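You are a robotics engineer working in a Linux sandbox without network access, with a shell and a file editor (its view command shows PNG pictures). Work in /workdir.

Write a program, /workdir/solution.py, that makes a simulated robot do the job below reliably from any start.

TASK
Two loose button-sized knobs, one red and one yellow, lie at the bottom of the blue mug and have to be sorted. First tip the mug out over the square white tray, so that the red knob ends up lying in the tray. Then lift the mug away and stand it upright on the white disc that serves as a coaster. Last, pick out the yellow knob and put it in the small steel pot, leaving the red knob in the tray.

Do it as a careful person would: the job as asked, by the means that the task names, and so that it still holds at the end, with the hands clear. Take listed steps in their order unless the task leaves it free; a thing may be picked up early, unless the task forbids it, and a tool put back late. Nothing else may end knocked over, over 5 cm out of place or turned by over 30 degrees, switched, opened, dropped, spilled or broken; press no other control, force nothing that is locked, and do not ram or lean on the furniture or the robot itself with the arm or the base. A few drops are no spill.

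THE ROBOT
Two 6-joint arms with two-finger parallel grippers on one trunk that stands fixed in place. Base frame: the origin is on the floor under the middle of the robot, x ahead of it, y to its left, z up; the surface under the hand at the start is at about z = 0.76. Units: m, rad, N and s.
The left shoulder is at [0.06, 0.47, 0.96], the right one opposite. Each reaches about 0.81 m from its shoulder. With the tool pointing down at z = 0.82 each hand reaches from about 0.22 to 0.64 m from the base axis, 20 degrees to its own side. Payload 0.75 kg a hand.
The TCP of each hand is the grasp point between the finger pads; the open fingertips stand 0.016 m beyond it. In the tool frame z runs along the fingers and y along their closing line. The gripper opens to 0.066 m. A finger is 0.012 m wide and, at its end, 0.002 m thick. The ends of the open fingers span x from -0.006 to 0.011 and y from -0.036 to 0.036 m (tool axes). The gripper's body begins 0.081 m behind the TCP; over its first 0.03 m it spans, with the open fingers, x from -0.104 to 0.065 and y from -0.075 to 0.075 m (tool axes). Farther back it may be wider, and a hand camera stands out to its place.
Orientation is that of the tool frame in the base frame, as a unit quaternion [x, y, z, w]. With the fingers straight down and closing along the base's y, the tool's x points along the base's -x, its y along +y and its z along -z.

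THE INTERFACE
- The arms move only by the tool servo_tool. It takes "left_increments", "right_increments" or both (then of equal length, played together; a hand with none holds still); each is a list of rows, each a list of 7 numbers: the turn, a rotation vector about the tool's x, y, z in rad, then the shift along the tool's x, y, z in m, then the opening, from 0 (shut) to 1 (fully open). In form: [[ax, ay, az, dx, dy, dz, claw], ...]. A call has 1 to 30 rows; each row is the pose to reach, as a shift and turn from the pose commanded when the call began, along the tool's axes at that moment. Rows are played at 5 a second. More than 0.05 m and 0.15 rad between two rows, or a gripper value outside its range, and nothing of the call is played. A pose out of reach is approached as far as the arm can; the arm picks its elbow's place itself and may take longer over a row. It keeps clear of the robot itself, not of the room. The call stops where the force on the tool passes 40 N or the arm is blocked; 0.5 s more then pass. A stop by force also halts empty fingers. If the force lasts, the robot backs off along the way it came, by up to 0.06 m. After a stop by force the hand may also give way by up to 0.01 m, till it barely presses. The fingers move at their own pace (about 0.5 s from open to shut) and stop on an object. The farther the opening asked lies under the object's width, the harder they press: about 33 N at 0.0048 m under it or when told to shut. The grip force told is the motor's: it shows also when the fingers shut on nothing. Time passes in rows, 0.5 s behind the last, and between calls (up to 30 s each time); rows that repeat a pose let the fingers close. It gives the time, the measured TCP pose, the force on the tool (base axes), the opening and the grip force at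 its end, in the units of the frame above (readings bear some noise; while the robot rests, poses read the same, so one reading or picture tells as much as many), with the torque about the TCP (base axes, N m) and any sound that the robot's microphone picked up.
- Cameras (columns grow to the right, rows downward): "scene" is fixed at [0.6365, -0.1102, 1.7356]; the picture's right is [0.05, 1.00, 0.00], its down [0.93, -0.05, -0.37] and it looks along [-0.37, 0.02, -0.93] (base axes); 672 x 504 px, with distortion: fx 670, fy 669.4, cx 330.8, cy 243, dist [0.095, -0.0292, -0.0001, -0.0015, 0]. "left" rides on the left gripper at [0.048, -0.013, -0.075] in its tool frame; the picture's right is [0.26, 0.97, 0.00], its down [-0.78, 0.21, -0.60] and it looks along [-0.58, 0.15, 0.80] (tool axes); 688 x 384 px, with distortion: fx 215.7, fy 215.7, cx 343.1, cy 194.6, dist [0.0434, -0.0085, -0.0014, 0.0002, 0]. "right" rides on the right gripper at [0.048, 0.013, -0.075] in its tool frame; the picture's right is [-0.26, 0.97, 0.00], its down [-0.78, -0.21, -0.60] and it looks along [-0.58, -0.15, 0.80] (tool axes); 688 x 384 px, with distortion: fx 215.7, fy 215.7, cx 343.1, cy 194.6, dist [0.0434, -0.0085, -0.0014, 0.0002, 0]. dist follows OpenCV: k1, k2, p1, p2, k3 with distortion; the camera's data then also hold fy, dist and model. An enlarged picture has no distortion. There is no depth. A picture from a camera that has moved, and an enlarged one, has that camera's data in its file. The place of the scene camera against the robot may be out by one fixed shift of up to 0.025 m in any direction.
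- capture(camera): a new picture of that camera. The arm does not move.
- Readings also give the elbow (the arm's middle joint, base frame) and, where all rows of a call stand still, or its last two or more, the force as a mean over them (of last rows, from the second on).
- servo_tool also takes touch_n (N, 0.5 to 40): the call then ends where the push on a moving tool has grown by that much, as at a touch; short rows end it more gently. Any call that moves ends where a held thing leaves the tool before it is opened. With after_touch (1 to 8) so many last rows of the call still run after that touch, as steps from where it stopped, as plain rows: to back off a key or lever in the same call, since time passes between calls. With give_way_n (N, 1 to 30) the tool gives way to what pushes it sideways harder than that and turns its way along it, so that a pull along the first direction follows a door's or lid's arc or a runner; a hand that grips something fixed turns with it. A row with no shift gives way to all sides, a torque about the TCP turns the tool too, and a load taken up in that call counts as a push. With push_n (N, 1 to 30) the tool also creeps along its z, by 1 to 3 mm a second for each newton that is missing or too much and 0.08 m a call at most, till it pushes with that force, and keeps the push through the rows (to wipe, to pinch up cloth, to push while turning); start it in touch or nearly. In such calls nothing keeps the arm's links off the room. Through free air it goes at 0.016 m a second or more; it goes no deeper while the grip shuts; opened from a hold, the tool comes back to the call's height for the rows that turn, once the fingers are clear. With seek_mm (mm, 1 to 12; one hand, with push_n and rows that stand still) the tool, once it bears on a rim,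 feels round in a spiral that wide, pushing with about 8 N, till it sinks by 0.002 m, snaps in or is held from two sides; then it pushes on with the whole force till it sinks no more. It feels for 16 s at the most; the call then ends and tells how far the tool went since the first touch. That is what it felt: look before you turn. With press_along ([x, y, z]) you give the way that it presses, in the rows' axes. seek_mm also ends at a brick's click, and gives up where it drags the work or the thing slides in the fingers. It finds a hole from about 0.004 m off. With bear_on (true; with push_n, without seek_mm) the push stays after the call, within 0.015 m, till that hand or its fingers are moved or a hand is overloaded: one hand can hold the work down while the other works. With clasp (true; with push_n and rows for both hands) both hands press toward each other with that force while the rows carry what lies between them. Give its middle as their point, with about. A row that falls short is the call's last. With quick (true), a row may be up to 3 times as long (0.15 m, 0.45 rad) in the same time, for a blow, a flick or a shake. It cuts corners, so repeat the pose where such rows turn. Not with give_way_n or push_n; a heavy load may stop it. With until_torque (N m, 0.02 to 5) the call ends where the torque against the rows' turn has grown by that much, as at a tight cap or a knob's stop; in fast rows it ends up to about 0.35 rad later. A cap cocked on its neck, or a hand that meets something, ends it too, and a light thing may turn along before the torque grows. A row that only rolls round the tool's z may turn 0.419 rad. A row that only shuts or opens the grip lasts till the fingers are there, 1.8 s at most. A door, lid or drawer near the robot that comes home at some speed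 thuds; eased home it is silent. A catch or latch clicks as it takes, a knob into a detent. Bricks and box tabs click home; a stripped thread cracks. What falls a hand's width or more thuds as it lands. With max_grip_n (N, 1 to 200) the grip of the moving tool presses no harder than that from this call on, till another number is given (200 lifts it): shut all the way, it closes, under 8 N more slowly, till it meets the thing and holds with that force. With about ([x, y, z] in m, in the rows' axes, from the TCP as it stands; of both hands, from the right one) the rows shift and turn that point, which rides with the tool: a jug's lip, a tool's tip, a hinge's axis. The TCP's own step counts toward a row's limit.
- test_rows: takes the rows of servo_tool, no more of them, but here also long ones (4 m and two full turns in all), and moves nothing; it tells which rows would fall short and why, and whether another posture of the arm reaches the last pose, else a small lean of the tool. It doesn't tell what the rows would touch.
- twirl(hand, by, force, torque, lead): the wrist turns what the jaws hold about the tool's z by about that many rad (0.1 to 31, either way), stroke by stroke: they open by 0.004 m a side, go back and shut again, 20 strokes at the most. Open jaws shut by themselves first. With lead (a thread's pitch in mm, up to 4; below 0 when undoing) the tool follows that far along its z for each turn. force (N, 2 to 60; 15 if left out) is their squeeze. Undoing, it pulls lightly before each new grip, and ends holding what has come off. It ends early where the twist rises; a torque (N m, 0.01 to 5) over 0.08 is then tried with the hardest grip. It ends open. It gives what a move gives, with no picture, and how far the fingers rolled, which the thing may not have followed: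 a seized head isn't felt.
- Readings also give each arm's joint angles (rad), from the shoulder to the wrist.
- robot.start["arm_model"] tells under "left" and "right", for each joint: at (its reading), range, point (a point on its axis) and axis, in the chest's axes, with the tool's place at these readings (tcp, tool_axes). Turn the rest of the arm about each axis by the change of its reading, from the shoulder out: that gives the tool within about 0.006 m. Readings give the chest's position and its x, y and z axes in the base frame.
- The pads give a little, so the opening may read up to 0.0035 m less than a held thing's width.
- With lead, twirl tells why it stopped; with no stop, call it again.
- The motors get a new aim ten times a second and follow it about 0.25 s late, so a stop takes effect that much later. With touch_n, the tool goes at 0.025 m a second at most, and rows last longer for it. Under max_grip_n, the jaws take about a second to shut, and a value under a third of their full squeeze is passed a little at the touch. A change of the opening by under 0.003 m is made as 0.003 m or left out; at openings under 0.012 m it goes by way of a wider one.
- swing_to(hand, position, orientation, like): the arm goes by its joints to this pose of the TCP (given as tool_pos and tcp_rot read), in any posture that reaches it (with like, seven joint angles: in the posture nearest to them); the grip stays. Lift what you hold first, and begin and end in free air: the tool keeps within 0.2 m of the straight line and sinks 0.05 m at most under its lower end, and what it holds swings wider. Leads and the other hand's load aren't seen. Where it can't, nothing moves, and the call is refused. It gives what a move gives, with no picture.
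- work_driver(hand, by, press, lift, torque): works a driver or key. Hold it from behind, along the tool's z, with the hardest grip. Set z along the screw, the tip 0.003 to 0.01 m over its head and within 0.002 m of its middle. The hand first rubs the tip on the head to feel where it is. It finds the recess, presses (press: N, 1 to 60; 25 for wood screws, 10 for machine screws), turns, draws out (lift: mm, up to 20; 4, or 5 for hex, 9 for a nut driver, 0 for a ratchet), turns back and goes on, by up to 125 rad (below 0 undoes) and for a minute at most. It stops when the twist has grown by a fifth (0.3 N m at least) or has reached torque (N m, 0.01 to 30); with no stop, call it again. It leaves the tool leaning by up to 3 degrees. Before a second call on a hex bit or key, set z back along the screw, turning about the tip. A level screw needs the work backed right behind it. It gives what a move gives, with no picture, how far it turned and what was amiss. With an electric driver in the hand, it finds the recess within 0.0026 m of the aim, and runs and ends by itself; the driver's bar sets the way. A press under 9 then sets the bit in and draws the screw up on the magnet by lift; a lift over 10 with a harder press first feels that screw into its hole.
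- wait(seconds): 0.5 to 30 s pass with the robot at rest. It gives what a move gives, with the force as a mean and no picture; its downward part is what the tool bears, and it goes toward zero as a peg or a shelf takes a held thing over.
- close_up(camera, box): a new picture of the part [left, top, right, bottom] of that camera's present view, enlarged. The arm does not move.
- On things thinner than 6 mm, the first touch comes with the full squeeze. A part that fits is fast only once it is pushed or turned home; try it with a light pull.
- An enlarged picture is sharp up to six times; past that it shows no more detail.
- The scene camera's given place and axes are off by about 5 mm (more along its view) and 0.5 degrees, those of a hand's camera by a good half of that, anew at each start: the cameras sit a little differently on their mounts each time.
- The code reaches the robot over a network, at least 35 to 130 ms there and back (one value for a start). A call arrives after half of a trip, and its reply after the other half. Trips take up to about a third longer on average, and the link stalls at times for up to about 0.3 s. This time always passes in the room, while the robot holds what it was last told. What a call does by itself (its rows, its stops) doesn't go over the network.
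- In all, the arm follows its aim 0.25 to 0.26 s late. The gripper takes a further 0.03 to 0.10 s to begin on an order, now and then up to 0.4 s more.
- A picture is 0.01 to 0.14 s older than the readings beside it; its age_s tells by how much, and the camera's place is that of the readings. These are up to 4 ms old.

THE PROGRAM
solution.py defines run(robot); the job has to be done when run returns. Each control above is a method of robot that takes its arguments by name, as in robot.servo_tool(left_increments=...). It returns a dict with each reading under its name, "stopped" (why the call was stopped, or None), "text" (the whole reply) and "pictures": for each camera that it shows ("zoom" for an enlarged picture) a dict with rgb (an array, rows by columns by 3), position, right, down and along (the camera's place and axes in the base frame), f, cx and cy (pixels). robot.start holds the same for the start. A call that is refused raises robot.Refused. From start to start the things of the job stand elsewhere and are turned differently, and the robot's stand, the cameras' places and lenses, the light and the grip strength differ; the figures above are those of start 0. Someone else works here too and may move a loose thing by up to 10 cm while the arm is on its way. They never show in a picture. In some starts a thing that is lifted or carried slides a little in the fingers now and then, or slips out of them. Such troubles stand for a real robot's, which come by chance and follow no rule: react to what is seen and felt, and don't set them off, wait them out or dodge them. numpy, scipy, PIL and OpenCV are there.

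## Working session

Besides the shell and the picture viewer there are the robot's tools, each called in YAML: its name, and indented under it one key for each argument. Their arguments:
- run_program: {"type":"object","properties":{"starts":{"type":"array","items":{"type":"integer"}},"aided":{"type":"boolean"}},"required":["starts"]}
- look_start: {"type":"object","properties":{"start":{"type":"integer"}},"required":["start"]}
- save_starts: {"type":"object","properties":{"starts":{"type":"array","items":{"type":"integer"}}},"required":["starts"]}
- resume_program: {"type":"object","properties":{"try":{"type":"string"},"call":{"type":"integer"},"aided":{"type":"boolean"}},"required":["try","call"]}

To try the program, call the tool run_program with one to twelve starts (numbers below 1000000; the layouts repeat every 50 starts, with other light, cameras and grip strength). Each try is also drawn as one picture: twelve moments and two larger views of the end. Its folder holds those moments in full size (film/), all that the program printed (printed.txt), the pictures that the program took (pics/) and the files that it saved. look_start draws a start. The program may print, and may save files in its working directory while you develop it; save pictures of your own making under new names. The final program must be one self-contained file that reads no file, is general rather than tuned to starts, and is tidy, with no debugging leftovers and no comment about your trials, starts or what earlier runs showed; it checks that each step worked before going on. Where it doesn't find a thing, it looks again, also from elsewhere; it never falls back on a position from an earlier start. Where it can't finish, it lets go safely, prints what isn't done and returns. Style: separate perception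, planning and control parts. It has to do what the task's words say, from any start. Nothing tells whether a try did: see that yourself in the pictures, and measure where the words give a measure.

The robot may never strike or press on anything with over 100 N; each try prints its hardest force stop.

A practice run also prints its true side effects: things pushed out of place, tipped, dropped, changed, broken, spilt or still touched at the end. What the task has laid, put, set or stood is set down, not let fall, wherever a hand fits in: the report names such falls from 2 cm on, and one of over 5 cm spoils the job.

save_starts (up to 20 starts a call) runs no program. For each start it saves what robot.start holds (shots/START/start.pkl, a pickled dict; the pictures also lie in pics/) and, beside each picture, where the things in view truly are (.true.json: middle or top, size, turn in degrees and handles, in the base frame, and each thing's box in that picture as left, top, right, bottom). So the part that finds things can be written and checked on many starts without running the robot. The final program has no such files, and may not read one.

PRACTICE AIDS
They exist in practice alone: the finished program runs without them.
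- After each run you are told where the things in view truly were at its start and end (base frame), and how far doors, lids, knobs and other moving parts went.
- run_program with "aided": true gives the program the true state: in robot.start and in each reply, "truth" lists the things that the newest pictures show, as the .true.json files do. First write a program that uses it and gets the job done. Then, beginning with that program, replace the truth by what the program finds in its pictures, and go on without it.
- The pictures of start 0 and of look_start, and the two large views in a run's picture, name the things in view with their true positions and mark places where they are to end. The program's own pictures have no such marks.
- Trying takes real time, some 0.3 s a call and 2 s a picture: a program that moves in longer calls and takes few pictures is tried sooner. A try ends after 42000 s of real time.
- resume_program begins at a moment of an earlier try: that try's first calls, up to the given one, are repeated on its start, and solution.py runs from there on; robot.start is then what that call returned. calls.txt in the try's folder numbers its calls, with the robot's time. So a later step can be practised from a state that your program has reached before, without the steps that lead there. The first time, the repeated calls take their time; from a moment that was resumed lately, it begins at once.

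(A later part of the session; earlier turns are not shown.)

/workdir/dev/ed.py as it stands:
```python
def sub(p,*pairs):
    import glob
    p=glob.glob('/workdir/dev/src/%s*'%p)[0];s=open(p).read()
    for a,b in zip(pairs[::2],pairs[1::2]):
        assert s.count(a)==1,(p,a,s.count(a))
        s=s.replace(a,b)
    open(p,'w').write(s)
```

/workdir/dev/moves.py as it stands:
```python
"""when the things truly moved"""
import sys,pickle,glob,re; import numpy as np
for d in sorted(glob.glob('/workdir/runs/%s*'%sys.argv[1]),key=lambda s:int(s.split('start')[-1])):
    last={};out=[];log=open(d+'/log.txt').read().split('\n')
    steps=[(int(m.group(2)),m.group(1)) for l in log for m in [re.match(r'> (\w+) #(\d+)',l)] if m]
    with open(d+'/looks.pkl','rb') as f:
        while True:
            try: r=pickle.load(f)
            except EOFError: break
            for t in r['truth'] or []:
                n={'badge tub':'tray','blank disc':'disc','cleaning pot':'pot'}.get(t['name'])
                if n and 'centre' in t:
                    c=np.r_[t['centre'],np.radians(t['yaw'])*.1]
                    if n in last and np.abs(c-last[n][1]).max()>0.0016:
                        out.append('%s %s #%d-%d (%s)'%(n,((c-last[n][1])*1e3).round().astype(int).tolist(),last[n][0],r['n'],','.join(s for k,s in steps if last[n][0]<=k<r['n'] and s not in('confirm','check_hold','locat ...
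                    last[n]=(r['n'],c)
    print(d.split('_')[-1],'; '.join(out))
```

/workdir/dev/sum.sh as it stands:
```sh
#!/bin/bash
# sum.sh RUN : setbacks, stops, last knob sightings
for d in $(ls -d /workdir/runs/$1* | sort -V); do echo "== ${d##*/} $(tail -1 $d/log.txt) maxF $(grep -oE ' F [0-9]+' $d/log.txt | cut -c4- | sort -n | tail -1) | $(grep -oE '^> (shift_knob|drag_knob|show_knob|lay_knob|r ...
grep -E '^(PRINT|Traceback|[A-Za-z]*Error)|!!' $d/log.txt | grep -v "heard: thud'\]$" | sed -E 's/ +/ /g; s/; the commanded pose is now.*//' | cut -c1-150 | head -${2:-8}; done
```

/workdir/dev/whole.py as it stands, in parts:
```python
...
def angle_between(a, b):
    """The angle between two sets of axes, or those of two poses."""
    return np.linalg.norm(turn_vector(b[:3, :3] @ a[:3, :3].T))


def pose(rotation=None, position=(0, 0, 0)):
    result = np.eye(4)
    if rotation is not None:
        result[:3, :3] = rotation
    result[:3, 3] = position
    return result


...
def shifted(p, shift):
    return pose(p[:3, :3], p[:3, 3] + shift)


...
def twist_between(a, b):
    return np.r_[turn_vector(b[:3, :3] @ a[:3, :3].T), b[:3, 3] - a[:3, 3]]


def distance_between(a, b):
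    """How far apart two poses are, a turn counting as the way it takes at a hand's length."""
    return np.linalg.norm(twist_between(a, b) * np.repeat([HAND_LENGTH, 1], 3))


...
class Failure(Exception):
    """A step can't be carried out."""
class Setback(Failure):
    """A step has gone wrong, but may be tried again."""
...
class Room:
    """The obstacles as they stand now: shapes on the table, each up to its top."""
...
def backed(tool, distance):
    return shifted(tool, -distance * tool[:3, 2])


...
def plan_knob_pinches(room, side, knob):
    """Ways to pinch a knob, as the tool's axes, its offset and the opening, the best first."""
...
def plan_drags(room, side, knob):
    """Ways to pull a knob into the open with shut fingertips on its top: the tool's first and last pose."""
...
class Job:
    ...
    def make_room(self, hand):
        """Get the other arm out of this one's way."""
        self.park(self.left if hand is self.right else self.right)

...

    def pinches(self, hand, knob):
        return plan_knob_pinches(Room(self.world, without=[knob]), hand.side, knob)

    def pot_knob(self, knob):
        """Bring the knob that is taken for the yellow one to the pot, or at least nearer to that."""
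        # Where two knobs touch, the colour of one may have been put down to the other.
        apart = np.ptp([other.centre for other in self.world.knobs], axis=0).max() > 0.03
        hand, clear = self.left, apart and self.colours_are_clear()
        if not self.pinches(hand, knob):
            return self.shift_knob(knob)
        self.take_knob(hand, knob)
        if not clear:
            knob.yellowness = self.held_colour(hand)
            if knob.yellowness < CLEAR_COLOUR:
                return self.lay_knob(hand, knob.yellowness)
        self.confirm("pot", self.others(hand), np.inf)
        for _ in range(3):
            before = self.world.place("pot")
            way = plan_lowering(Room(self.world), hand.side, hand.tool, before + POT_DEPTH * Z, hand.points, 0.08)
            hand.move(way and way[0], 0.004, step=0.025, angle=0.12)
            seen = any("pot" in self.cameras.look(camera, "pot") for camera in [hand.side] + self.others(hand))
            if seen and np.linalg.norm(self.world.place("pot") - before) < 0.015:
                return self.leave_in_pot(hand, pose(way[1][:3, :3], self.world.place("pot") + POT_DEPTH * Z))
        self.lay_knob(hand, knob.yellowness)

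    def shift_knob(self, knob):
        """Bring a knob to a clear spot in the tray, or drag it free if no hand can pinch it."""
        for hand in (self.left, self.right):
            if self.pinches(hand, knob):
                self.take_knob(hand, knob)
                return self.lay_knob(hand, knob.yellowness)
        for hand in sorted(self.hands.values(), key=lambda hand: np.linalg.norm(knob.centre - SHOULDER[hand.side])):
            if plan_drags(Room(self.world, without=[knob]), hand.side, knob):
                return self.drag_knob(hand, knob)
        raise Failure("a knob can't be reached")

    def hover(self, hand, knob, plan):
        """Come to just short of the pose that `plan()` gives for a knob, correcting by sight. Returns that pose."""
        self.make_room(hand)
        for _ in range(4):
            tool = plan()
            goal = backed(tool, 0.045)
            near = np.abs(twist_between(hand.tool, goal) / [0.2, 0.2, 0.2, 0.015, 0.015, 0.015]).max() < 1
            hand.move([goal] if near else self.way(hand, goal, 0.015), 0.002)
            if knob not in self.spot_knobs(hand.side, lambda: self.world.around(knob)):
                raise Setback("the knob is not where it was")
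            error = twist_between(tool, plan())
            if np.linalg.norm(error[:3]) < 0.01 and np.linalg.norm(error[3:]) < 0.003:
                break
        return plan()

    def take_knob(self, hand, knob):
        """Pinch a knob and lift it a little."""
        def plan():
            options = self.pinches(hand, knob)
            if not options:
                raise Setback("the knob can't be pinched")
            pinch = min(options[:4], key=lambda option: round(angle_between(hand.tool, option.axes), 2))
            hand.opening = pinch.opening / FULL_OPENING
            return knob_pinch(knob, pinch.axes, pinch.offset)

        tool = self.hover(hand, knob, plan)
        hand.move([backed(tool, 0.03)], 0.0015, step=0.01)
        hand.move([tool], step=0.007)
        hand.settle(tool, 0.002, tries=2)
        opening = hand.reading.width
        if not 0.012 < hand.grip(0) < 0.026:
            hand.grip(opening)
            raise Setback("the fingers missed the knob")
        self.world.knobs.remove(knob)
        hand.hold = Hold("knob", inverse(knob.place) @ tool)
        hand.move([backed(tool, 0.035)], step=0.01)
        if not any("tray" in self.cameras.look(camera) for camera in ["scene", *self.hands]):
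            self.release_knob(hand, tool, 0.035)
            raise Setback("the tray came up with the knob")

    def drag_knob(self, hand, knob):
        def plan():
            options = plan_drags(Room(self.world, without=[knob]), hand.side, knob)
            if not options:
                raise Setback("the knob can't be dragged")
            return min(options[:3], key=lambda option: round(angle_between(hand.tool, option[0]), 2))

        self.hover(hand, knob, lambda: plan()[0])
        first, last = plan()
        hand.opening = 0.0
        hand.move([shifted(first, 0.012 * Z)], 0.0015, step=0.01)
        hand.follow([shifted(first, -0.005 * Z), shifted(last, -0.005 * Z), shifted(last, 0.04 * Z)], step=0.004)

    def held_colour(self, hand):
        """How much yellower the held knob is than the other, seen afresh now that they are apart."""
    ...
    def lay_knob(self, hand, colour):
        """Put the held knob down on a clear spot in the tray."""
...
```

run_program:
  starts: [170,172,153,155,166,175]
  aided: true

```text
start 170: the program ran to its end; ended at 305 s after 174 calls; force stops 2, the hardest at 40 N; side effects: none; picture: runs/045_start170/film.png
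truly, at the start (base frame, m): mug middle [0.473, -0.382, 0.807], turned 8.0 degrees; badge tub middle [0.426, -0.106, 0.775], turned -86.0 degrees; spare knob middle [0.444, -0.386, 0.775], turned 8.0 degrees; badge tub top [0.426, -0.106, 0.763], turned -86.0 degrees; blank disc middle [0.477, 0.142, 0.761], turned 92.0 degrees; spare knob middle [0.466, -0.383, 0.775], turned 8.0 degrees; cleaning pot middle [0.334, 0.161, 0.803], turned 152.0 degrees; cassette recorder stop key middle [0.58, 0.093, 0.819], slid to -0.0 (shut 0.0, open 0.003); cassette recorder forward key middle [0.58, 0.124, 0.819], slid to -0.0 (shut 0.0, open 0.003); mixer second channel fader middle [0.604, -0.069, 0.829], slid to 0.0 (shut 0.0, open 0.066); cassette recorder rewind key middle [0.58, 0.155, 0.819], slid to -0.0 (shut 0.0, open 0.003); mixer third channel fader middle [0.604, -0.123, 0.829], slid to 0.0 (shut 0.0, open 0.066); cassette recorder play key middle [0.58, 0.186, 0.819], slid to -0.0 (shut 0.0, open 0.003); mixer first channel fader middle [0.637, -0.015, 0.829], slid to 0.033 (shut 0.0, open 0.066); cassette recorder level knob middle [0.633, 0.099, 0.825], turned to 135.0 degrees (shut 0.0, open 270.0); cassette recorder record key middle [0.58, 0.217, 0.819], slid to -0.0 (shut 0.0, open 0.003)
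truly, at the end (base frame, m): 
truly, parts that move: cassette recorder stop key slides from 0 (shut) to 3 (open) mm: -0 at the start, -0 to -0 on the way, -0 at the end; cassette recorder forward key slides from 0 (shut) to 3 (open) mm: -0 at the start, -0 to -0 on the way, -0 at the end; mixer second channel fader slides from 0 (shut) to 66 (open) mm: 0 at the start, 0 to 0 on the way, 0 at the end; cassette recorder rewind key slides from 0 (shut) to 3 (open) mm: -0 at the start, -0 to -0 on the way, -0 at the end; mixer third channel fader slides from 0 (shut) to 66 (open) mm: 0 at the start, 0 to 0 on the way, 0 at the end; cassette recorder play key slides from 0 (shut) to 3 (open) mm: -0 at the start, -0 to -0 on the way, -0 at the end; mixer first channel fader slides from 0 (shut) to 66 (open) mm: 33 at the start, 33 to 33 on the way, 33 at the end; cassette recorder level knob turns from 0 (shut) to 270 (open) degrees: 135 at the start, 135 to 135 on the way, 135 at the end

start 172: the program ran to its end; ended at 204 s after 136 calls; force stops 1, the hardest at 40 N; side effects: none; picture: runs/045_start172/film.png
truly, at the start (base frame, m): mug middle [0.332, -0.344, 0.807], turned 102.0 degrees; badge tub middle [0.329, -0.114, 0.775], turned -4.0 degrees; spare knob middle [0.338, -0.372, 0.775], turned 102.0 degrees; badge tub top [0.329, -0.114, 0.763], turned -4.0 degrees; blank disc middle [0.43, 0.12, 0.761], turned -90.0 degrees; spare knob middle [0.334, -0.35, 0.775], turned 102.0 degrees; cleaning pot middle [0.278, 0.126, 0.803], turned -31.0 degrees; cassette recorder stop key middle [0.53, 0.043, 0.819], slid to -0.0 (shut 0.0, open 0.003); cassette recorder forward key middle [0.53, 0.074, 0.819], slid to -0.0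 (shut 0.0, open 0.003); cassette recorder rewind key middle [0.53, 0.105, 0.819], slid to -0.0 (shut 0.0, open 0.003); cassette recorder play key middle [0.53, 0.136, 0.819], slid to -0.0 (shut 0.0, open 0.003); cassette recorder record key middle [0.53, 0.167, 0.819], slid to -0.0 (shut 0.0, open 0.003); mixer second channel fader middle [0.554, -0.119, 0.829], slid to 0.0 (shut 0.0, open 0.066); cassette recorder level knob middle [0.583, 0.049, 0.825], turned to 135.0 degrees (shut 0.0, open 270.0); mixer first channel fader middle [0.587, -0.065, 0.829], slid to 0.033 (shut 0.0, open 0.066); mixer third channel fader middle [0.554, -0.173, 0.829], slid to 0.0 (shut 0.0, open 0.066)
truly, at the end (base frame, m): mug middle [0.434, 0.137, 0.809], turned 78.0 degrees; badge tub middle [0.362, -0.156, 0.775], turned -4.0 degrees; spare knob middle [0.299, -0.099, 0.773], turned -58.0 degrees; badge tub top [0.362, -0.156, 0.763], turned -4.0 degrees; blank disc middle [0.432, 0.118, 0.761], turned -90.0 degrees; spare knob middle [0.25, 0.135, 0.772], turned -171.0 degrees; cleaning pot middle [0.278, 0.126, 0.803], turned -32.0 degrees
truly, parts that move: cassette recorder stop key slides from 0 (shut) to 3 (open) mm: -0 at the start, -0 to -0 on the way, -0 at the end; cassette recorder forward key slides from 0 (shut) to 3 (open) mm: -0 at the start, -0 to -0 on the way, -0 at the end; cassette recorder rewind key slides from 0 (shut) to 3 (open) mm: -0 at the start, -0 to -0 on the way, -0 at the end; cassette recorder play key slides from 0 (shut) to 3 (open) mm: -0 at the start, -0 to -0 on the way, -0 at the end; cassette recorder record key slides from 0 (shut) to 3 (open) mm: -0 at the start, -0 to -0 on the way, -0 at the end; mixer second channel fader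 slides from 0 (shut) to 66 (open) mm: 0 at the start, 0 to 0 on the way, 0 at the end; cassette recorder level knob turns from 0 (shut) to 270 (open) degrees: 135 at the start, 135 to 135 on the way, 135 at the end; mixer first channel fader slides from 0 (shut) to 66 (open) mm: 33 at the start, 33 to 33 on the way, 33 at the end

start 153: the program ran to its end; ended at 232 s after 145 calls; force stops 0; side effects: none; picture: runs/045_start153/film.png
truly, at the start (base frame, m): mug middle [0.444, -0.315, 0.807], turned 145.0 degrees; badge tub middle [0.355, -0.048, 0.775], turned 87.0 degrees; spare knob middle [0.468, -0.331, 0.775], turned 145.0 degrees; badge tub top [0.355, -0.048, 0.763], turned 87.0 degrees; blank disc middle [0.43, 0.241, 0.761], turned -89.0 degrees; spare knob middle [0.45, -0.319, 0.775], turned 145.0 degrees; cleaning pot middle [0.273, 0.147, 0.803], turned -177.0 degrees; cassette recorder stop key middle [0.53, 0.093, 0.819], slid to -0.0 (shut 0.0, open 0.003); cassette recorder forward key middle [0.53, 0.124, 0.819], slid to -0.0 (shut 0.0, open 0.003); mixer second channel fader middle [0.554, -0.069, 0.829], slid to 0.0 (shut 0.0, open 0.066); cassette recorder rewind key middle [0.53, 0.155, 0.819], slid to -0.0 (shut 0.0, open 0.003); mixer fourth channel fader middle [0.554, -0.177, 0.829], slid to 0.0 (shut 0.0, open 0.066); mixer fifth channel fader middle [0.554, -0.231, 0.829], slid to 0.0 (shut 0.0, open 0.066); mixer third channel fader middle [0.554, -0.123, 0.829], slid to 0.0 (shut 0.0, open 0.066); cassette recorder play key middle [0.53, 0.186, 0.819], slid to -0.0 (shut 0.0, open 0.003); mixer sixth channel fader middle [0.554, -0.285, 0.829], slid to 0.0 (shut 0.0, open 0.066)
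truly, at the end (base frame, m): mug middle [0.436, 0.22, 0.809], turned -73.0 degrees; badge tub middle [0.355, -0.048, 0.775], turned 87.0 degrees; spare knob middle [0.391, -0.029, 0.773], turned -121.0 degrees; badge tub top [0.355, -0.048, 0.763], turned 87.0 degrees; blank disc middle [0.431, 0.24, 0.761], turned -89.0 degrees; spare knob middle [0.281, 0.172, 0.772], turned -10.0 degrees; cleaning pot middle [0.273, 0.147, 0.803], turned -178.0 degrees
truly, parts that move: cassette recorder stop key slides from 0 (shut) to 3 (open) mm: -0 at the start, -0 to -0 on the way, -0 at the end; cassette recorder forward key slides from 0 (shut) to 3 (open) mm: -0 at the start, -0 to -0 on the way, -0 at the end; mixer second channel fader slides from 0 (shut) to 66 (open) mm: 0 at the start, 0 to 0 on the way, 0 at the end; cassette recorder rewind key slides from 0 (shut) to 3 (open) mm: -0 at the start, -0 to -0 on the way, -0 at the end; mixer fourth channel fader slides from 0 (shut) to 66 (open) mm: 0 at the start, 0 to 0 on the way, 0 at the end; mixer fifth channel fader slides from 0 (shut) to 66 (open) mm: 0 at the start, 0 to 0 on the way, 0 at the end; mixer third channel fader slides from 0 (shut) to 66 (open) mm: 0 at the start, 0 to 0 on the way, 0 at the end; cassette recorder play key slides from 0 (shut) to 3 (open) mm: -0 at the start, -0 to -0 on the way, -0 at the end

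start 155: the program ran to its end; ended at 205 s after 130 calls; force stops 0; side effects: none; picture: runs/045_start155/film.png
truly, at the start (base frame, m): mug middle [0.334, -0.342, 0.807], turned -79.0 degrees; badge tub middle [0.377, -0.121, 0.775], turned -3.0 degrees; spare knob middle [0.328, -0.313, 0.775], turned -79.0 degrees; badge tub top [0.377, -0.121, 0.763], turned -3.0 degrees; blank disc middle [0.415, 0.156, 0.761], turned 5.0 degrees; spare knob middle [0.332, -0.335, 0.775], turned -79.0 degrees; cleaning pot middle [0.273, 0.186, 0.803], turned 5.0 degrees; cassette recorder stop key middle [0.53, 0.043, 0.819], slid to -0.0 (shut 0.0, open 0.003); cassette recorder forward key middle [0.53, 0.074, 0.819], slid to -0.0 (shut 0.0, open 0.003); cassette recorder rewind key middle [0.53, 0.105, 0.819], slid to -0.0 (shut 0.0, open 0.003); cassette recorder play key middle [0.53, 0.136, 0.819], slid to -0.0 (shut 0.0, open 0.003); cassette recorder record key middle [0.53, 0.167, 0.819], slid to -0.0 (shut 0.0, open 0.003); cassette recorder level knob middle [0.583, 0.049, 0.825], turned to 135.0 degrees (shut 0.0, open 270.0); mixer second channel fader middle [0.554, -0.119, 0.829], slid to 0.0 (shut 0.0, open 0.066); mixer first channel fader middle [0.587, -0.065, 0.829], slid to 0.033 (shut 0.0, open 0.066); mixer sixth channel fader middle [0.554, -0.335, 0.829], slid to 0.0 (shut 0.0, open 0.066)
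truly, at the end (base frame, m): mug middle [0.418, 0.165, 0.809], turned 89.0 degrees; badge tub middle [0.377, -0.121, 0.775], turned -3.0 degrees; spare knob middle [0.273, -0.086, 0.773], turned -140.0 degrees; badge tub top [0.377, -0.121, 0.763], turned -3.0 degrees; blank disc middle [0.415, 0.155, 0.761], turned 5.0 degrees; spare knob middle [0.259, 0.19, 0.772], turned -19.0 degrees; cleaning pot middle [0.272, 0.184, 0.803], turned 4.0 degrees
truly, parts that move: cassette recorder stop key slides from 0 (shut) to 3 (open) mm: -0 at the start, -0 to -0 on the way, -0 at the end; cassette recorder forward key slides from 0 (shut) to 3 (open) mm: -0 at the start, -0 to -0 on the way, -0 at the end; cassette recorder rewind key slides from 0 (shut) to 3 (open) mm: -0 at the start, -0 to -0 on the way, -0 at the end; cassette recorder play key slides from 0 (shut) to 3 (open) mm: -0 at the start, -0 to -0 on the way, -0 at the end; cassette recorder record key slides from 0 (shut) to 3 (open) mm: -0 at the start, -0 to -0 on the way, -0 at the end; cassette recorder level knob turns from 0 (shut) to 270 (open) degrees: 135 at the start, 135 to 135 on the way, 135 at the end; mixer second channel fader slides from 0 (shut) to 66 (open) mm: 0 at the start, 0 to 0 on the way, 0 at the end; mixer first channel fader slides from 0 (shut) to 66 (open) mm: 33 at the start, 33 to 33 on the way, 33 at the end

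start 166: the program ran to its end; ended at 201 s after 134 calls; force stops 0; side effects: none; picture: runs/045_start166/film.png
truly, at the start (base frame, m): mug middle [0.464, -0.349, 0.807], turned -61.0 degrees; badge tub middle [0.372, -0.13, 0.775], turned -7.0 degrees; spare knob middle [0.45, -0.323, 0.775], turned -61.0 degrees; badge tub top [0.372, -0.13, 0.763], turned -7.0 degrees; blank disc middle [0.43, 0.12, 0.761], turned -90.0 degrees; spare knob middle [0.46, -0.343, 0.775], turned -61.0 degrees; cleaning pot middle [0.265, 0.217, 0.803], turned 1.0 degrees; cassette recorder stop key middle [0.53, 0.043, 0.819], slid to -0.0 (shut 0.0, open 0.003); cassette recorder forward key middle [0.53, 0.074, 0.819], slid to -0.0 (shut 0.0, open 0.003); cassette recorder rewind key middle [0.53, 0.105, 0.819], slid to -0.0 (shut 0.0, open 0.003); cassette recorder play key middle [0.53, 0.136, 0.819], slid to -0.0 (shut 0.0, open 0.003); cassette recorder record key middle [0.53, 0.167, 0.819], slid to -0.0 (shut 0.0, open 0.003); cassette recorder level knob middle [0.583, 0.049, 0.825], turned to 135.0 degrees (shut 0.0, open 270.0); mixer first channel fader middle [0.587, -0.065, 0.829], slid to 0.033 (shut 0.0, open 0.066); mixer second channel fader middle [0.554, -0.119, 0.829], slid to 0.0 (shut 0.0, open 0.066); cell tester test key middle [0.532, 0.242, 0.799], slid to -0.0 (shut 0.0, open 0.003)
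truly, at the end (base frame, m): mug middle [0.431, 0.135, 0.809], turned 82.0 degrees; badge tub middle [0.372, -0.13, 0.775], turned -7.0 degrees; spare knob middle [0.293, -0.012, 0.773], turned 164.0 degrees; badge tub top [0.372, -0.13, 0.763], turned -7.0 degrees; blank disc middle [0.432, 0.118, 0.761], turned -90.0 degrees; spare knob middle [0.257, 0.225, 0.772], turned 134.0 degrees; cleaning pot middle [0.265, 0.217, 0.803], turned 1.0 degrees
truly, parts that move: cassette recorder stop key slides from 0 (shut) to 3 (open) mm: -0 at the start, -0 to -0 on the way, -0 at the end; cassette recorder forward key slides from 0 (shut) to 3 (open) mm: -0 at the start, -0 to -0 on the way, -0 at the end; cassette recorder rewind key slides from 0 (shut) to 3 (open) mm: -0 at the start, -0 to -0 on the way, -0 at the end; cassette recorder play key slides from 0 (shut) to 3 (open) mm: -0 at the start, -0 to -0 on the way, -0 at the end; cassette recorder record key slides from 0 (shut) to 3 (open) mm: -0 at the start, -0 to -0 on the way, -0 at the end; cassette recorder level knob turns from 0 (shut) to 270 (open) degrees: 135 at the start, 135 to 135 on the way, 135 at the end; mixer first channel fader slides from 0 (shut) to 66 (open) mm: 33 at the start, 33 to 33 on the way, 33 at the end; mixer second channel fader slides from 0 (shut) to 66 (open) mm: 0 at the start, 0 to 0 on the way, 0 at the end

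start 175: the program ran to its end; ended at 246 s after 138 calls; force stops 0; side effects: none; picture: runs/045_start175/film.png
truly, at the start (base frame, m): mug middle [0.424, -0.3, 0.807], turned 104.0 degrees; badge tub middle [0.32, -0.051, 0.775], turned -4.0 degrees; spare knob middle [0.431, -0.328, 0.775], turned 104.0 degrees; badge tub top [0.32, -0.051, 0.763], turned -4.0 degrees; blank disc middle [0.422, 0.165, 0.761], turned -93.0 degrees; cleaning pot middle [0.278, 0.312, 0.803], turned -47.0 degrees; mixer fifth channel fader middle [0.554, -0.231, 0.829], slid to 0.0 (shut 0.0, open 0.066); mixer sixth channel fader middle [0.554, -0.285, 0.829], slid to 0.0 (shut 0.0, open 0.066); mixer fourth channel fader middle [0.554, -0.177, 0.829], slid to 0.0 (shut 0.0, open 0.066); mixer third channel fader middle [0.554, -0.123, 0.829], slid to 0.0 (shut 0.0, open 0.066); mixer second channel fader middle [0.554, -0.069, 0.829], slid to 0.0 (shut 0.0, open 0.066); cassette recorder stop key middle [0.53, 0.093, 0.819], slid to -0.0 (shut 0.0, open 0.003); cassette recorder forward key middle [0.53, 0.124, 0.819], slid to -0.0 (shut 0.0, open 0.003); mixer main fader middle [0.62, -0.368, 0.829], slid to 0.066 (shut 0.0, open 0.066); cassette recorder rewind key middle [0.53, 0.155, 0.819], slid to -0.0 (shut 0.0, open 0.003); mixer fifth channel mute switch middle [0.657, -0.231, 0.827], turned to -7.0 degrees (shut -7.0, open 7.0)
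truly, at the end (base frame, m): mug middle [0.429, 0.14, 0.809], turned -71.0 degrees; badge tub middle [0.32, -0.051, 0.775], turned -4.0 degrees; spare knob middle [0.356, -0.037, 0.773], turned 154.0 degrees; badge tub top [0.32, -0.051, 0.763], turned -4.0 degrees; blank disc middle [0.423, 0.165, 0.761], turned -93.0 degrees; spare knob middle [0.28, 0.304, 0.773], turned 164.0 degrees; cleaning pot middle [0.278, 0.312, 0.803], turned -46.0 degrees
truly, parts that move: mixer fifth channel fader slides from 0 (shut) to 66 (open) mm: 0 at the start, 0 to 0 on the way, 0 at the end; mixer sixth channel fader slides from 0 (shut) to 66 (open) mm: 0 at the start, 0 to 0 on the way, 0 at the end; mixer fourth channel fader slides from 0 (shut) to 66 (open) mm: 0 at the start, 0 to 0 on the way, 0 at the end; mixer third channel fader slides from 0 (shut) to 66 (open) mm: 0 at the start, 0 to 0 on the way, 0 at the end; mixer second channel fader slides from 0 (shut) to 66 (open) mm: 0 at the start, 0 to 0 on the way, 0 at the end; cassette recorder stop key slides from 0 (shut) to 3 (open) mm: -0 at the start, -0 to -0 on the way, -0 at the end; cassette recorder forward key slides from 0 (shut) to 3 (open) mm: -0 at the start, -0 to -0 on the way, -0 at the end; mixer main fader slides from 0 (shut) to 66 (open) mm: 66 at the start, 66 to 66 on the way, 66 at the end
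```

```bash
cd /workdir; dev/sum.sh 045 | cut -c1-90; python3 dev/moves.py 045 | cut -c1-220
```

```text
== 045_start153 END #145 t=232 maxF 34 | show_knob 
== 045_start155 END #130 t=205 maxF 33 | 
== 045_start166 END #134 t=200 maxF 32 | 
== 045_start170 END #174 t=304 maxF 39 | 
 !! #37 t=65.6 stopped in row 2 (right hand): the force on the tool passed its limit at 40
 !! #38 t=67.7 stopped in row 8 (right hand): the force on the tool passed its limit at 40
PRINT #108 t=190 Trying again: the knob can't be pinched.
PRINT #123 t=218 Trying again: the knob can't be pinched.
== 045_start172 END #136 t=204 maxF 32 | 
 !! #67 t=109.6 stopped in row 4 (left hand): the force on the tool passed its limit at 40
== 045_start175 END #138 t=246 maxF 34 | 
start153 pot [0, 0, 0, -2] #125-133 (leave_in_pot,release_knob,count_knobs)
start155 pot [-1, -2, 0, -2] #110-118 (leave_in_pot,release_knob,count_knobs)
start166 disc [2, -2, 0, 0] #81-89 (leave_mug)
start170 
start172 tray [33, -43, 0, 0] #11-15 (calibrate); disc [2, -2, 0, 0] #78-87 (leave_mug); pot [0, 0, 0, -2] #115-124 (leave_in_pot,release_knob,count_knobs)
start175 pot [0, 0, 0, 2] #117-125 (leave_in_pot,release_knob,count_knobs)
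```

```bash
cd /workdir; sed -n '/> sort_knobs/,$p' runs/045_start170/log.txt | grep -vE '^ +look|^> (confirm|locate)' | sed -E 's/ +/ /g; s/err \[[^]]*\]//; s/0\.([0-9]{3})/.\1/g' | cut -c1-150 | tail -62; cat runs/045_start170/printed.txt | tail -3
```

```text
> count_knobs #109 t=197.2
 knobs #112 right -> [ .321 -0.06 .772] t96 y10 | knob .450 -.119 .772 t0 y157 | knob .318 -.065 .773 t97 y-15
 knobs #114 left -> [ .321 -0.06 .772] t96 y276 | knob .450 -.119 .772 t0 y157 | knob .318 -.065 .773 t97 y-15
 knobs #116 scene -> [ .453 -.115 .771] t0 y-210 [ .321 -0.06 .772] t96 y21 | knob .450 -.119 .772 t0 y157 | knob .318 -.065 .773 t97 y-15
> inspect #116 t=197.2
 r follow #117 at [ 0.46 -.088 .879]  0.6° q [ 0.8 1. 0.6 -0.1 1.7 -0.5] w 65.8 F 32
 knobs #119 right -> [ .453 -.115 .771] t0 y-274 | knob .450 -.119 .772 t0 y157 | knob .318 -.065 .773 t97 y-15
> pot_knob #119 t=205.0
> take_knob #119 t=205.0 left
> hover #119 t=205.0 left
 r follow #120 at [ 0.23 -0.32 1.17]  0.5° q [ 0.8 -0.5 1.7 -0.2 1.8 0.5] w 65.8 F 6
 l follow #121 at [ .328 -0.06 .827]  0.2° q [1.1 1.1 0.5 0.1 1.5 1.1] w 30.0 F 35
 knobs #123 left -> [ 0.32 -.061 .772] t96 y7 | knob .450 -.119 .772 t0 y157 | knob .318 -.065 .773 t97 y-15
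PRINT #123 t=218 Trying again: the knob can't be pinched.
> recover #123 t=218.3
 l follow #123 FAILED at [ 0.33 -.059 .898]  0.0° q [1.1 1.1 0.5 0.1 1.5 1.1] w 30.0 F 35
 l follow #124 at [0.23 0.32 1.17]  0.5° q [ 0.8 -0.5 1.7 -0. 1.8 0.4] w 66.0 F 10
> sort_knobs #124 t=226.0
> count_knobs #124 t=226.0
 knobs #127 right -> [ .321 -0.06 .772] t96 y10 | knob .450 -.119 .772 t0 y157 | knob .318 -.065 .773 t97 y-15
 knobs #129 left -> [ 0.32 -.059 .772] t96 y262 | knob .450 -.119 .772 t0 y157 | knob .318 -.065 .773 t97 y-15
 knobs #131 scene -> [ .453 -.115 .771] t0 y-211 [ .321 -0.06 .772] t96 y21 | knob .450 -.119 .772 t0 y157 | knob .318 -.065 .773 t97 y-15
> inspect #131 t=226.0
 r follow #132 at [ .459 -.088 .879]  0.5° q [ 0.8 0.9 0.7 -0.1 1.7 -0.5] w 65.8 F 31
 knobs #134 right -> [ .453 -.115 .771] t0 y-271 | knob .450 -.119 .772 t0 y157 | knob .318 -.065 .773 t97 y-15
> pot_knob #134 t=234.1
> take_knob #134 t=234.1 left
> hover #134 t=234.1 left
 r follow #135 at [ 0.23 -0.32 1.17]  0.4° q [ 0.8 -0.5 1.7 -0.2 1.8 0.5] w 65.8 F 7
 l follow #136 at [ .328 -0.06 .827]  0.2° q [1.1 1.1 0.5 0.1 1.5 1.1] w 30.0 F 35
 knobs #138 left -> [ .321 -.061 .772] t96 y6 | knob .450 -.119 .772 t0 y157 | knob .318 -.065 .773 t97 y-15
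 l follow #139 at [ .328 -.061 .812]  0.2° q [1.1 1.1 0.5 0.1 1.5 1.1] w 30.0 F 10
 l follow #140 at [ .328 -.061 .782]  0.7° q [1.1 1.2 0.6 0.1 1.4 1.1] w 29.6 F 32
 l settle x2 #142 at [ .328 -.061 .782]  0.2° q [1.1 1.2 0.6 0.1 1.4 1.1] w 30.0 F 37
 grip .000 -> .0153
 l follow #144 at [ .328 -.061 .817]  0.3° q [1.1 1.1 0.5 0.1 1.5 1.1] w 15.3 F 10
 l follow #147 at [.338 .165 .889]  0.5° q [0.8 0.3 1.8 0.1 1.1 0.8] w 15.3 F 17
 l settle x1 #148 at [.338 .165 .889]  0.4° q [0.8 0.3 1.8 0.1 1.1 0.8] w 15.3 F 17
> leave_in_pot #149 t=262.8 left
> release_knob #149 t=262.8 left
 l follow #150 at [.337 .165 .884]  0.7° q [0.8 0.3 1.8 0.1 1.1 0.8] w 15.3 F 7
 l settle x1 #151 at [.337 .165 .884]  0.4° q [0.8 0.3 1.8 0.1 1.1 0.8] w 15.2 F 8
 l follow #152 at [.337 .165 .809]  0.5° q [0.8 0.4 1.8 0.1 0.9 0.8] w 15.2 F 6
 l settle x1 #153 at [.337 .165 .809]  0.4° q [0.8 0.5 1.8 0.1 0.9 0.8] w 15.2 F 15
 grip .021 -> .0212
 grip .000 -> .0000
 l follow #156 at [.337 .165 .884]  0.4° q [0.8 0.3 1.8 0.1 1.1 0.8] w 0.0 F 9
> count_knobs #156 t=273.7
 l follow #157 at [0.23 0.32 1.17]  0.4° q [ 0.8 -0.5 1.7 -0. 1.8 0.4] w 66.0 F 9
 knobs #160 right -> 
 knobs #162 left -> 
 knobs #164 scene -> [ .453 -.116 .771] t0 y-210 
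> inspect #164 t=278.3
 r follow #165 at [ 0.46 -.089 .879]  0.6° q [ 0.8 0.9 0.7 -0.1 1.7 -0.5] w 65.8 F 31
 knobs #167 right -> [ .453 -.116 .771] t0 y-270 
> holds_knob #167 t=286.5 pot
 r follow #168 at [ 0.23 -0.32 1.17]  0.5° q [ 0.8 -0.5 1.7 -0.2 1.8 0.5] w 65.8 F 8
 l follow #169 at [.352 .149 1.018]  0.4° q [ 0.8 0.4 1.2 0.1 1.7 -0. ] w 66.0 F 22
 l follow #171 at [.355 .146 .918]  0.4° q [ 0.8 0.4 1.4 0.1 1.4 -0. ] w 66.0 F 7
 knobs #173 left -> [.333 .195 .776] t180 y0 
 l follow #174 at [0.23 0.32 1.17]  0.3° q [ 0.8 -0.5 1.7 -0. 1.8 0.4] w 66.0 F 9
END #174 t=304
```

View /workdir/runs/045_start170/film.png

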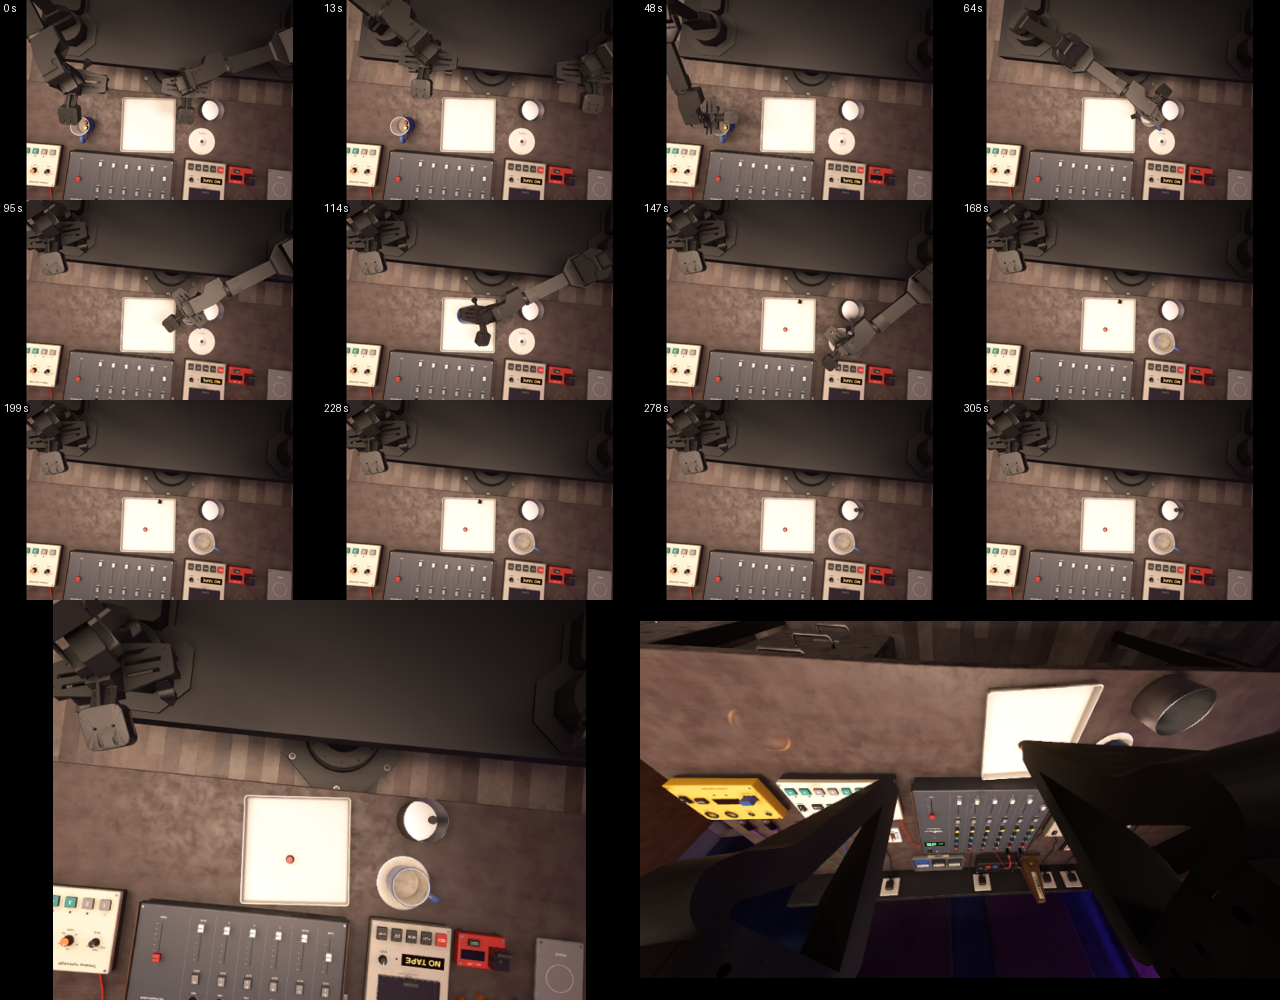

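```bash
cd /workdir; python3 - <<'E'
import sys;sys.path.insert(0,'dev')
from ed import sub
sub('e_','''        if not self.pinches(hand, knob):
            return self.shift_knob(knob)
        self.take_knob(hand, knob)
''','''        if not self.take_knob(hand, knob):
            return self.shift_knob(knob)
''',
'''    def pinches(self, hand, knob):
        return plan_knob_pinches(Room(self.world, without=[knob]), hand.side, knob)

''','',
'''            if self.pinches(hand, knob):
                self.take_knob(hand, knob)
                return self.lay_knob(hand, knob.yellowness)
''','''            if self.take_knob(hand, knob):
                return self.lay_knob(hand, knob.yellowness)
''',
'''            if plan_drags(Room(self.world, without=[knob]), hand.side, knob):
                return self.drag_knob(hand, knob)
        raise Failure("a knob can't be reached")
''','''            if self.drag_knob(hand, knob):
                return
        raise Setback("a knob can't be reached")
''',
'''        """Come to just short of the pose that `plan()` gives for a knob, correcting by sight. Returns that pose."""
        self.make_room(hand)
        for _ in range(4):
            tool = plan()
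            goal = backed(tool, 0.045)
''','''        """Come to just short of the pose that `plan()` gives for a knob, correcting by sight.

        Returns that pose, or None if the plan gives none.
        """
        tool = plan()
        for _ in range(4):
            if tool is None:
                break
            self.make_room(hand)
            goal = backed(tool, 0.045)
''',
'''            error = twist_between(tool, plan())
            if np.linalg.norm(error[:3]) < 0.01 and np.linalg.norm(error[3:]) < 0.003:
                break
        return plan()
''','''            before, tool = tool, plan()
            if tool is not None and distance_between(before, tool) < 0.003:
                break
        return tool
''',
'''        """Pinch a knob and lift it a little."""
        def plan():
            options = self.pinches(hand, knob)
            if not options:
                raise Setback("the knob can't be pinched")
''','''        """Pinch a knob and lift it a little; tells whether this hand has a way to."""
        def plan():
            options = plan_knob_pinches(Room(self.world, without=[knob]), hand.side, knob)
            if not options:
                return None
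''',
'''        tool = self.hover(hand, knob, plan)
''','''        tool = self.hover(hand, knob, plan)
        if tool is None:
            return False
''',
'''            raise Setback("the tray came up with the knob")
''','''            raise Setback("the tray came up with the knob")
        return True
''',
'''        def plan():
            options = plan_drags(Room(self.world, without=[knob]), hand.side, knob)
            if not options:
                raise Setback("the knob can't be dragged")
            return min(options[:3], key=lambda option: round(angle_between(hand.tool, option[0]), 2))

        self.hover(hand, knob, lambda: plan()[0])
        first, last = plan()
''','''        """Pull a knob into the open with shut fingertips; tells whether this hand has a way to."""
        def plan():
            options = plan_drags(Room(self.world, without=[knob]), hand.side, knob)[:3]
            return min(options, key=lambda option: round(angle_between(hand.tool, option[0]), 2), default=(None, None))

        if self.hover(hand, knob, lambda: plan()[0]) is None:
            return False
        first, last = plan()
''',
'''shifted(last, 0.04 * Z)], step=0.004)
''','''shifted(last, 0.04 * Z)], step=0.004)
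        return True
''')
E
dev/build.sh; awk 'length>120' dev/whole.py; python3 -m pyflakes dev/whole.py 2>&1 | head; sed -n '/def pot_knob/,/def held_colour/p' dev/src/e_job.py; cat dev/drv_knob.py | head -40
```

```text
python3.13: No module named pyflakes
    def pot_knob(self, knob):
        """Bring the knob that is taken for the yellow one to the pot, or at least nearer to that."""
        # Where two knobs touch, the colour of one may have been put down to the other.
        apart = np.ptp([other.centre for other in self.world.knobs], axis=0).max() > 0.03
        hand, clear = self.left, apart and self.colours_are_clear()
        if not self.take_knob(hand, knob):
            return self.shift_knob(knob)
        if not clear:
            knob.yellowness = self.held_colour(hand)
            if knob.yellowness < CLEAR_COLOUR:
                return self.lay_knob(hand, knob.yellowness)
        self.confirm("pot", self.others(hand), np.inf)
        for _ in range(3):
            before = self.world.place("pot")
            way = plan_lowering(Room(self.world), hand.side, hand.tool, before + POT_DEPTH * Z, hand.points, 0.08)
            hand.move(way and way[0], 0.004, step=0.025, angle=0.12)
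            seen = any("pot" in self.cameras.look(camera, "pot") for camera in [hand.side] + self.others(hand))
            if seen and np.linalg.norm(self.world.place("pot") - before) < 0.015:
                return self.leave_in_pot(hand, pose(way[1][:3, :3], self.world.place("pot") + POT_DEPTH * Z))
        self.lay_knob(hand, knob.yellowness)

    def shift_knob(self, knob):
        """Bring a knob to a clear spot in the tray, or drag it free if no hand can pinch it."""
        for hand in (self.left, self.right):
            if self.take_knob(hand, knob):
                return self.lay_knob(hand, knob.yellowness)
        for hand in sorted(self.hands.values(), key=lambda hand: np.linalg.norm(knob.centre - SHOULDER[hand.side])):
            if self.drag_knob(hand, knob):
                return
        raise Setback("a knob can't be reached")

    def hover(self, hand, knob, plan):
        """Come to just short of the pose that `plan()` gives for a knob, correcting by sight.

        Returns that pose, or None if the plan gives none.
        """
        tool = plan()
        for _ in range(4):
            if tool is None:
                break
            self.make_room(hand)
            goal = backed(tool, 0.045)
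            near = np.abs(twist_between(hand.tool, goal) / [0.2, 0.2, 0.2, 0.015, 0.015, 0.015]).max() < 1
            hand.move([goal] if near else self.way(hand, goal, 0.015), 0.002)
            if knob not in self.spot_knobs(hand.side, lambda: self.world.around(knob)):
                raise Setback("the knob is not where it was")
            before, tool = tool, plan()
            if tool is not None and distance_between(before, tool) < 0.003:
                break
        return tool

    def take_knob(self, hand, knob):
        """Pinch a knob and lift it a little; tells whether this hand has a way to."""
        def plan():
            options = plan_knob_pinches(Room(self.world, without=[knob]), hand.side, knob)
            if not options:
                return None
            pinch = min(options[:4], key=lambda option: round(angle_between(hand.tool, option.axes), 2))
            hand.opening = pinch.opening / FULL_OPENING
            return knob_pinch(knob, pinch.axes, pinch.offset)

        tool = self.hover(hand, knob, plan)
        if tool is None:
            return False
        hand.move([backed(tool, 0.03)], 0.0015, step=0.01)
        hand.move([tool], step=0.007)
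        hand.settle(tool, 0.002, tries=2)
        opening = hand.reading.width
        if not 0.012 < hand.grip(0) < 0.026:
            hand.grip(opening)
            raise Setback("the fingers missed the knob")
        self.world.knobs.remove(knob)
        hand.hold = Hold("knob", inverse(knob.place) @ tool)
        hand.move([backed(tool, 0.035)], step=0.01)
        if not any("tray" in self.cameras.look(camera) for camera in ["scene", *self.hands]):
            self.release_knob(hand, tool, 0.035)
            raise Setback("the tray came up with the knob")
        return True

    def drag_knob(self, hand, knob):
        """Pull a knob into the open with shut fingertips; tells whether this hand has a way to."""
        def plan():
            options = plan_drags(Room(self.world, without=[knob]), hand.side, knob)[:3]
            return min(options, key=lambda option: round(angle_between(hand.tool, option[0]), 2), default=(None, None))

        if self.hover(hand, knob, lambda: plan()[0]) is None:
            return False
        first, last = plan()
        hand.opening = 0.0
        hand.move([shifted(first, 0.012 * Z)], 0.0015, step=0.01)
        hand.follow([shifted(first, -0.005 * Z), shifted(last, -0.005 * Z), shifted(last, 0.04 * Z)], step=0.004)
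        return True

    def held_colour(self, hand):
import sys; sys.path.insert(0,'/workdir/dev')
from wrap import *
import whole,drop
def run(robot):
    o=drop.pick(robot,[('knob_drop',.4),('knob_drop',.55),('knob_drop',.7),('knob_drop',.62)])
    robot=instrument(robot);log('option',o);getattr(drop,o[0])(o[1])
    try: whole.run(robot)
    except Exception: log(traceback.format_exc());print('CRASH')
    log('END #%d t=%.0f'%(robot.n,robot.t))
```

```bash
cd /workdir && ls && cat dev/build.sh && cat dev/drv.py && wc -l dev/src/*.py && cat dev/sum.sh
```

```text
dev
pics
runs
shots
solution.py
start0
summ.py
#!/bin/bash
# concatenate parts
cd /workdir
cat dev/src/*.py > dev/whole.py
if [ "$1" = final ]; then cp dev/whole.py solution.py; fi
import sys; sys.path.insert(0,'/workdir/dev')
from wrap import *
import whole
def run(robot):
    robot=instrument(robot)
    try: whole.run(robot)
    except Exception: log(traceback.format_exc());print('CRASH')
    log('END #%d t=%.0f'%(robot.n,robot.t))
   183 dev/src/a_base.py
   851 dev/src/b_view.py
   453 dev/src/c_plan.py
   184 dev/src/d_control.py
   607 dev/src/e_job.py
  2278 total
#!/bin/bash
# sum.sh RUN : setbacks, stops, last knob sightings
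for d in $(ls -d /workdir/runs/$1* | sort -V); do echo "== ${d##*/} $(tail -1 $d/log.txt) maxF $(grep -oE ' F [0-9]+' $d/log.txt | cut -c4- | sort -n | tail -1) | $(grep -oE '^> (shift_knob|drag_knob|show_knob|lay_knob|raise_mug|swivel_mug|ask_for_new_grip)' $d/log.txt | cut -c3- | tr '\n' ' ')"
grep -E '^(PRINT|Traceback|[A-Za-z]*Error)|!!' $d/log.txt | grep -v "heard: thud'\]$" | sed -E 's/ +/ /g; s/; the commanded pose is now.*//' | cut -c1-150 | head -${2:-8}; done
```

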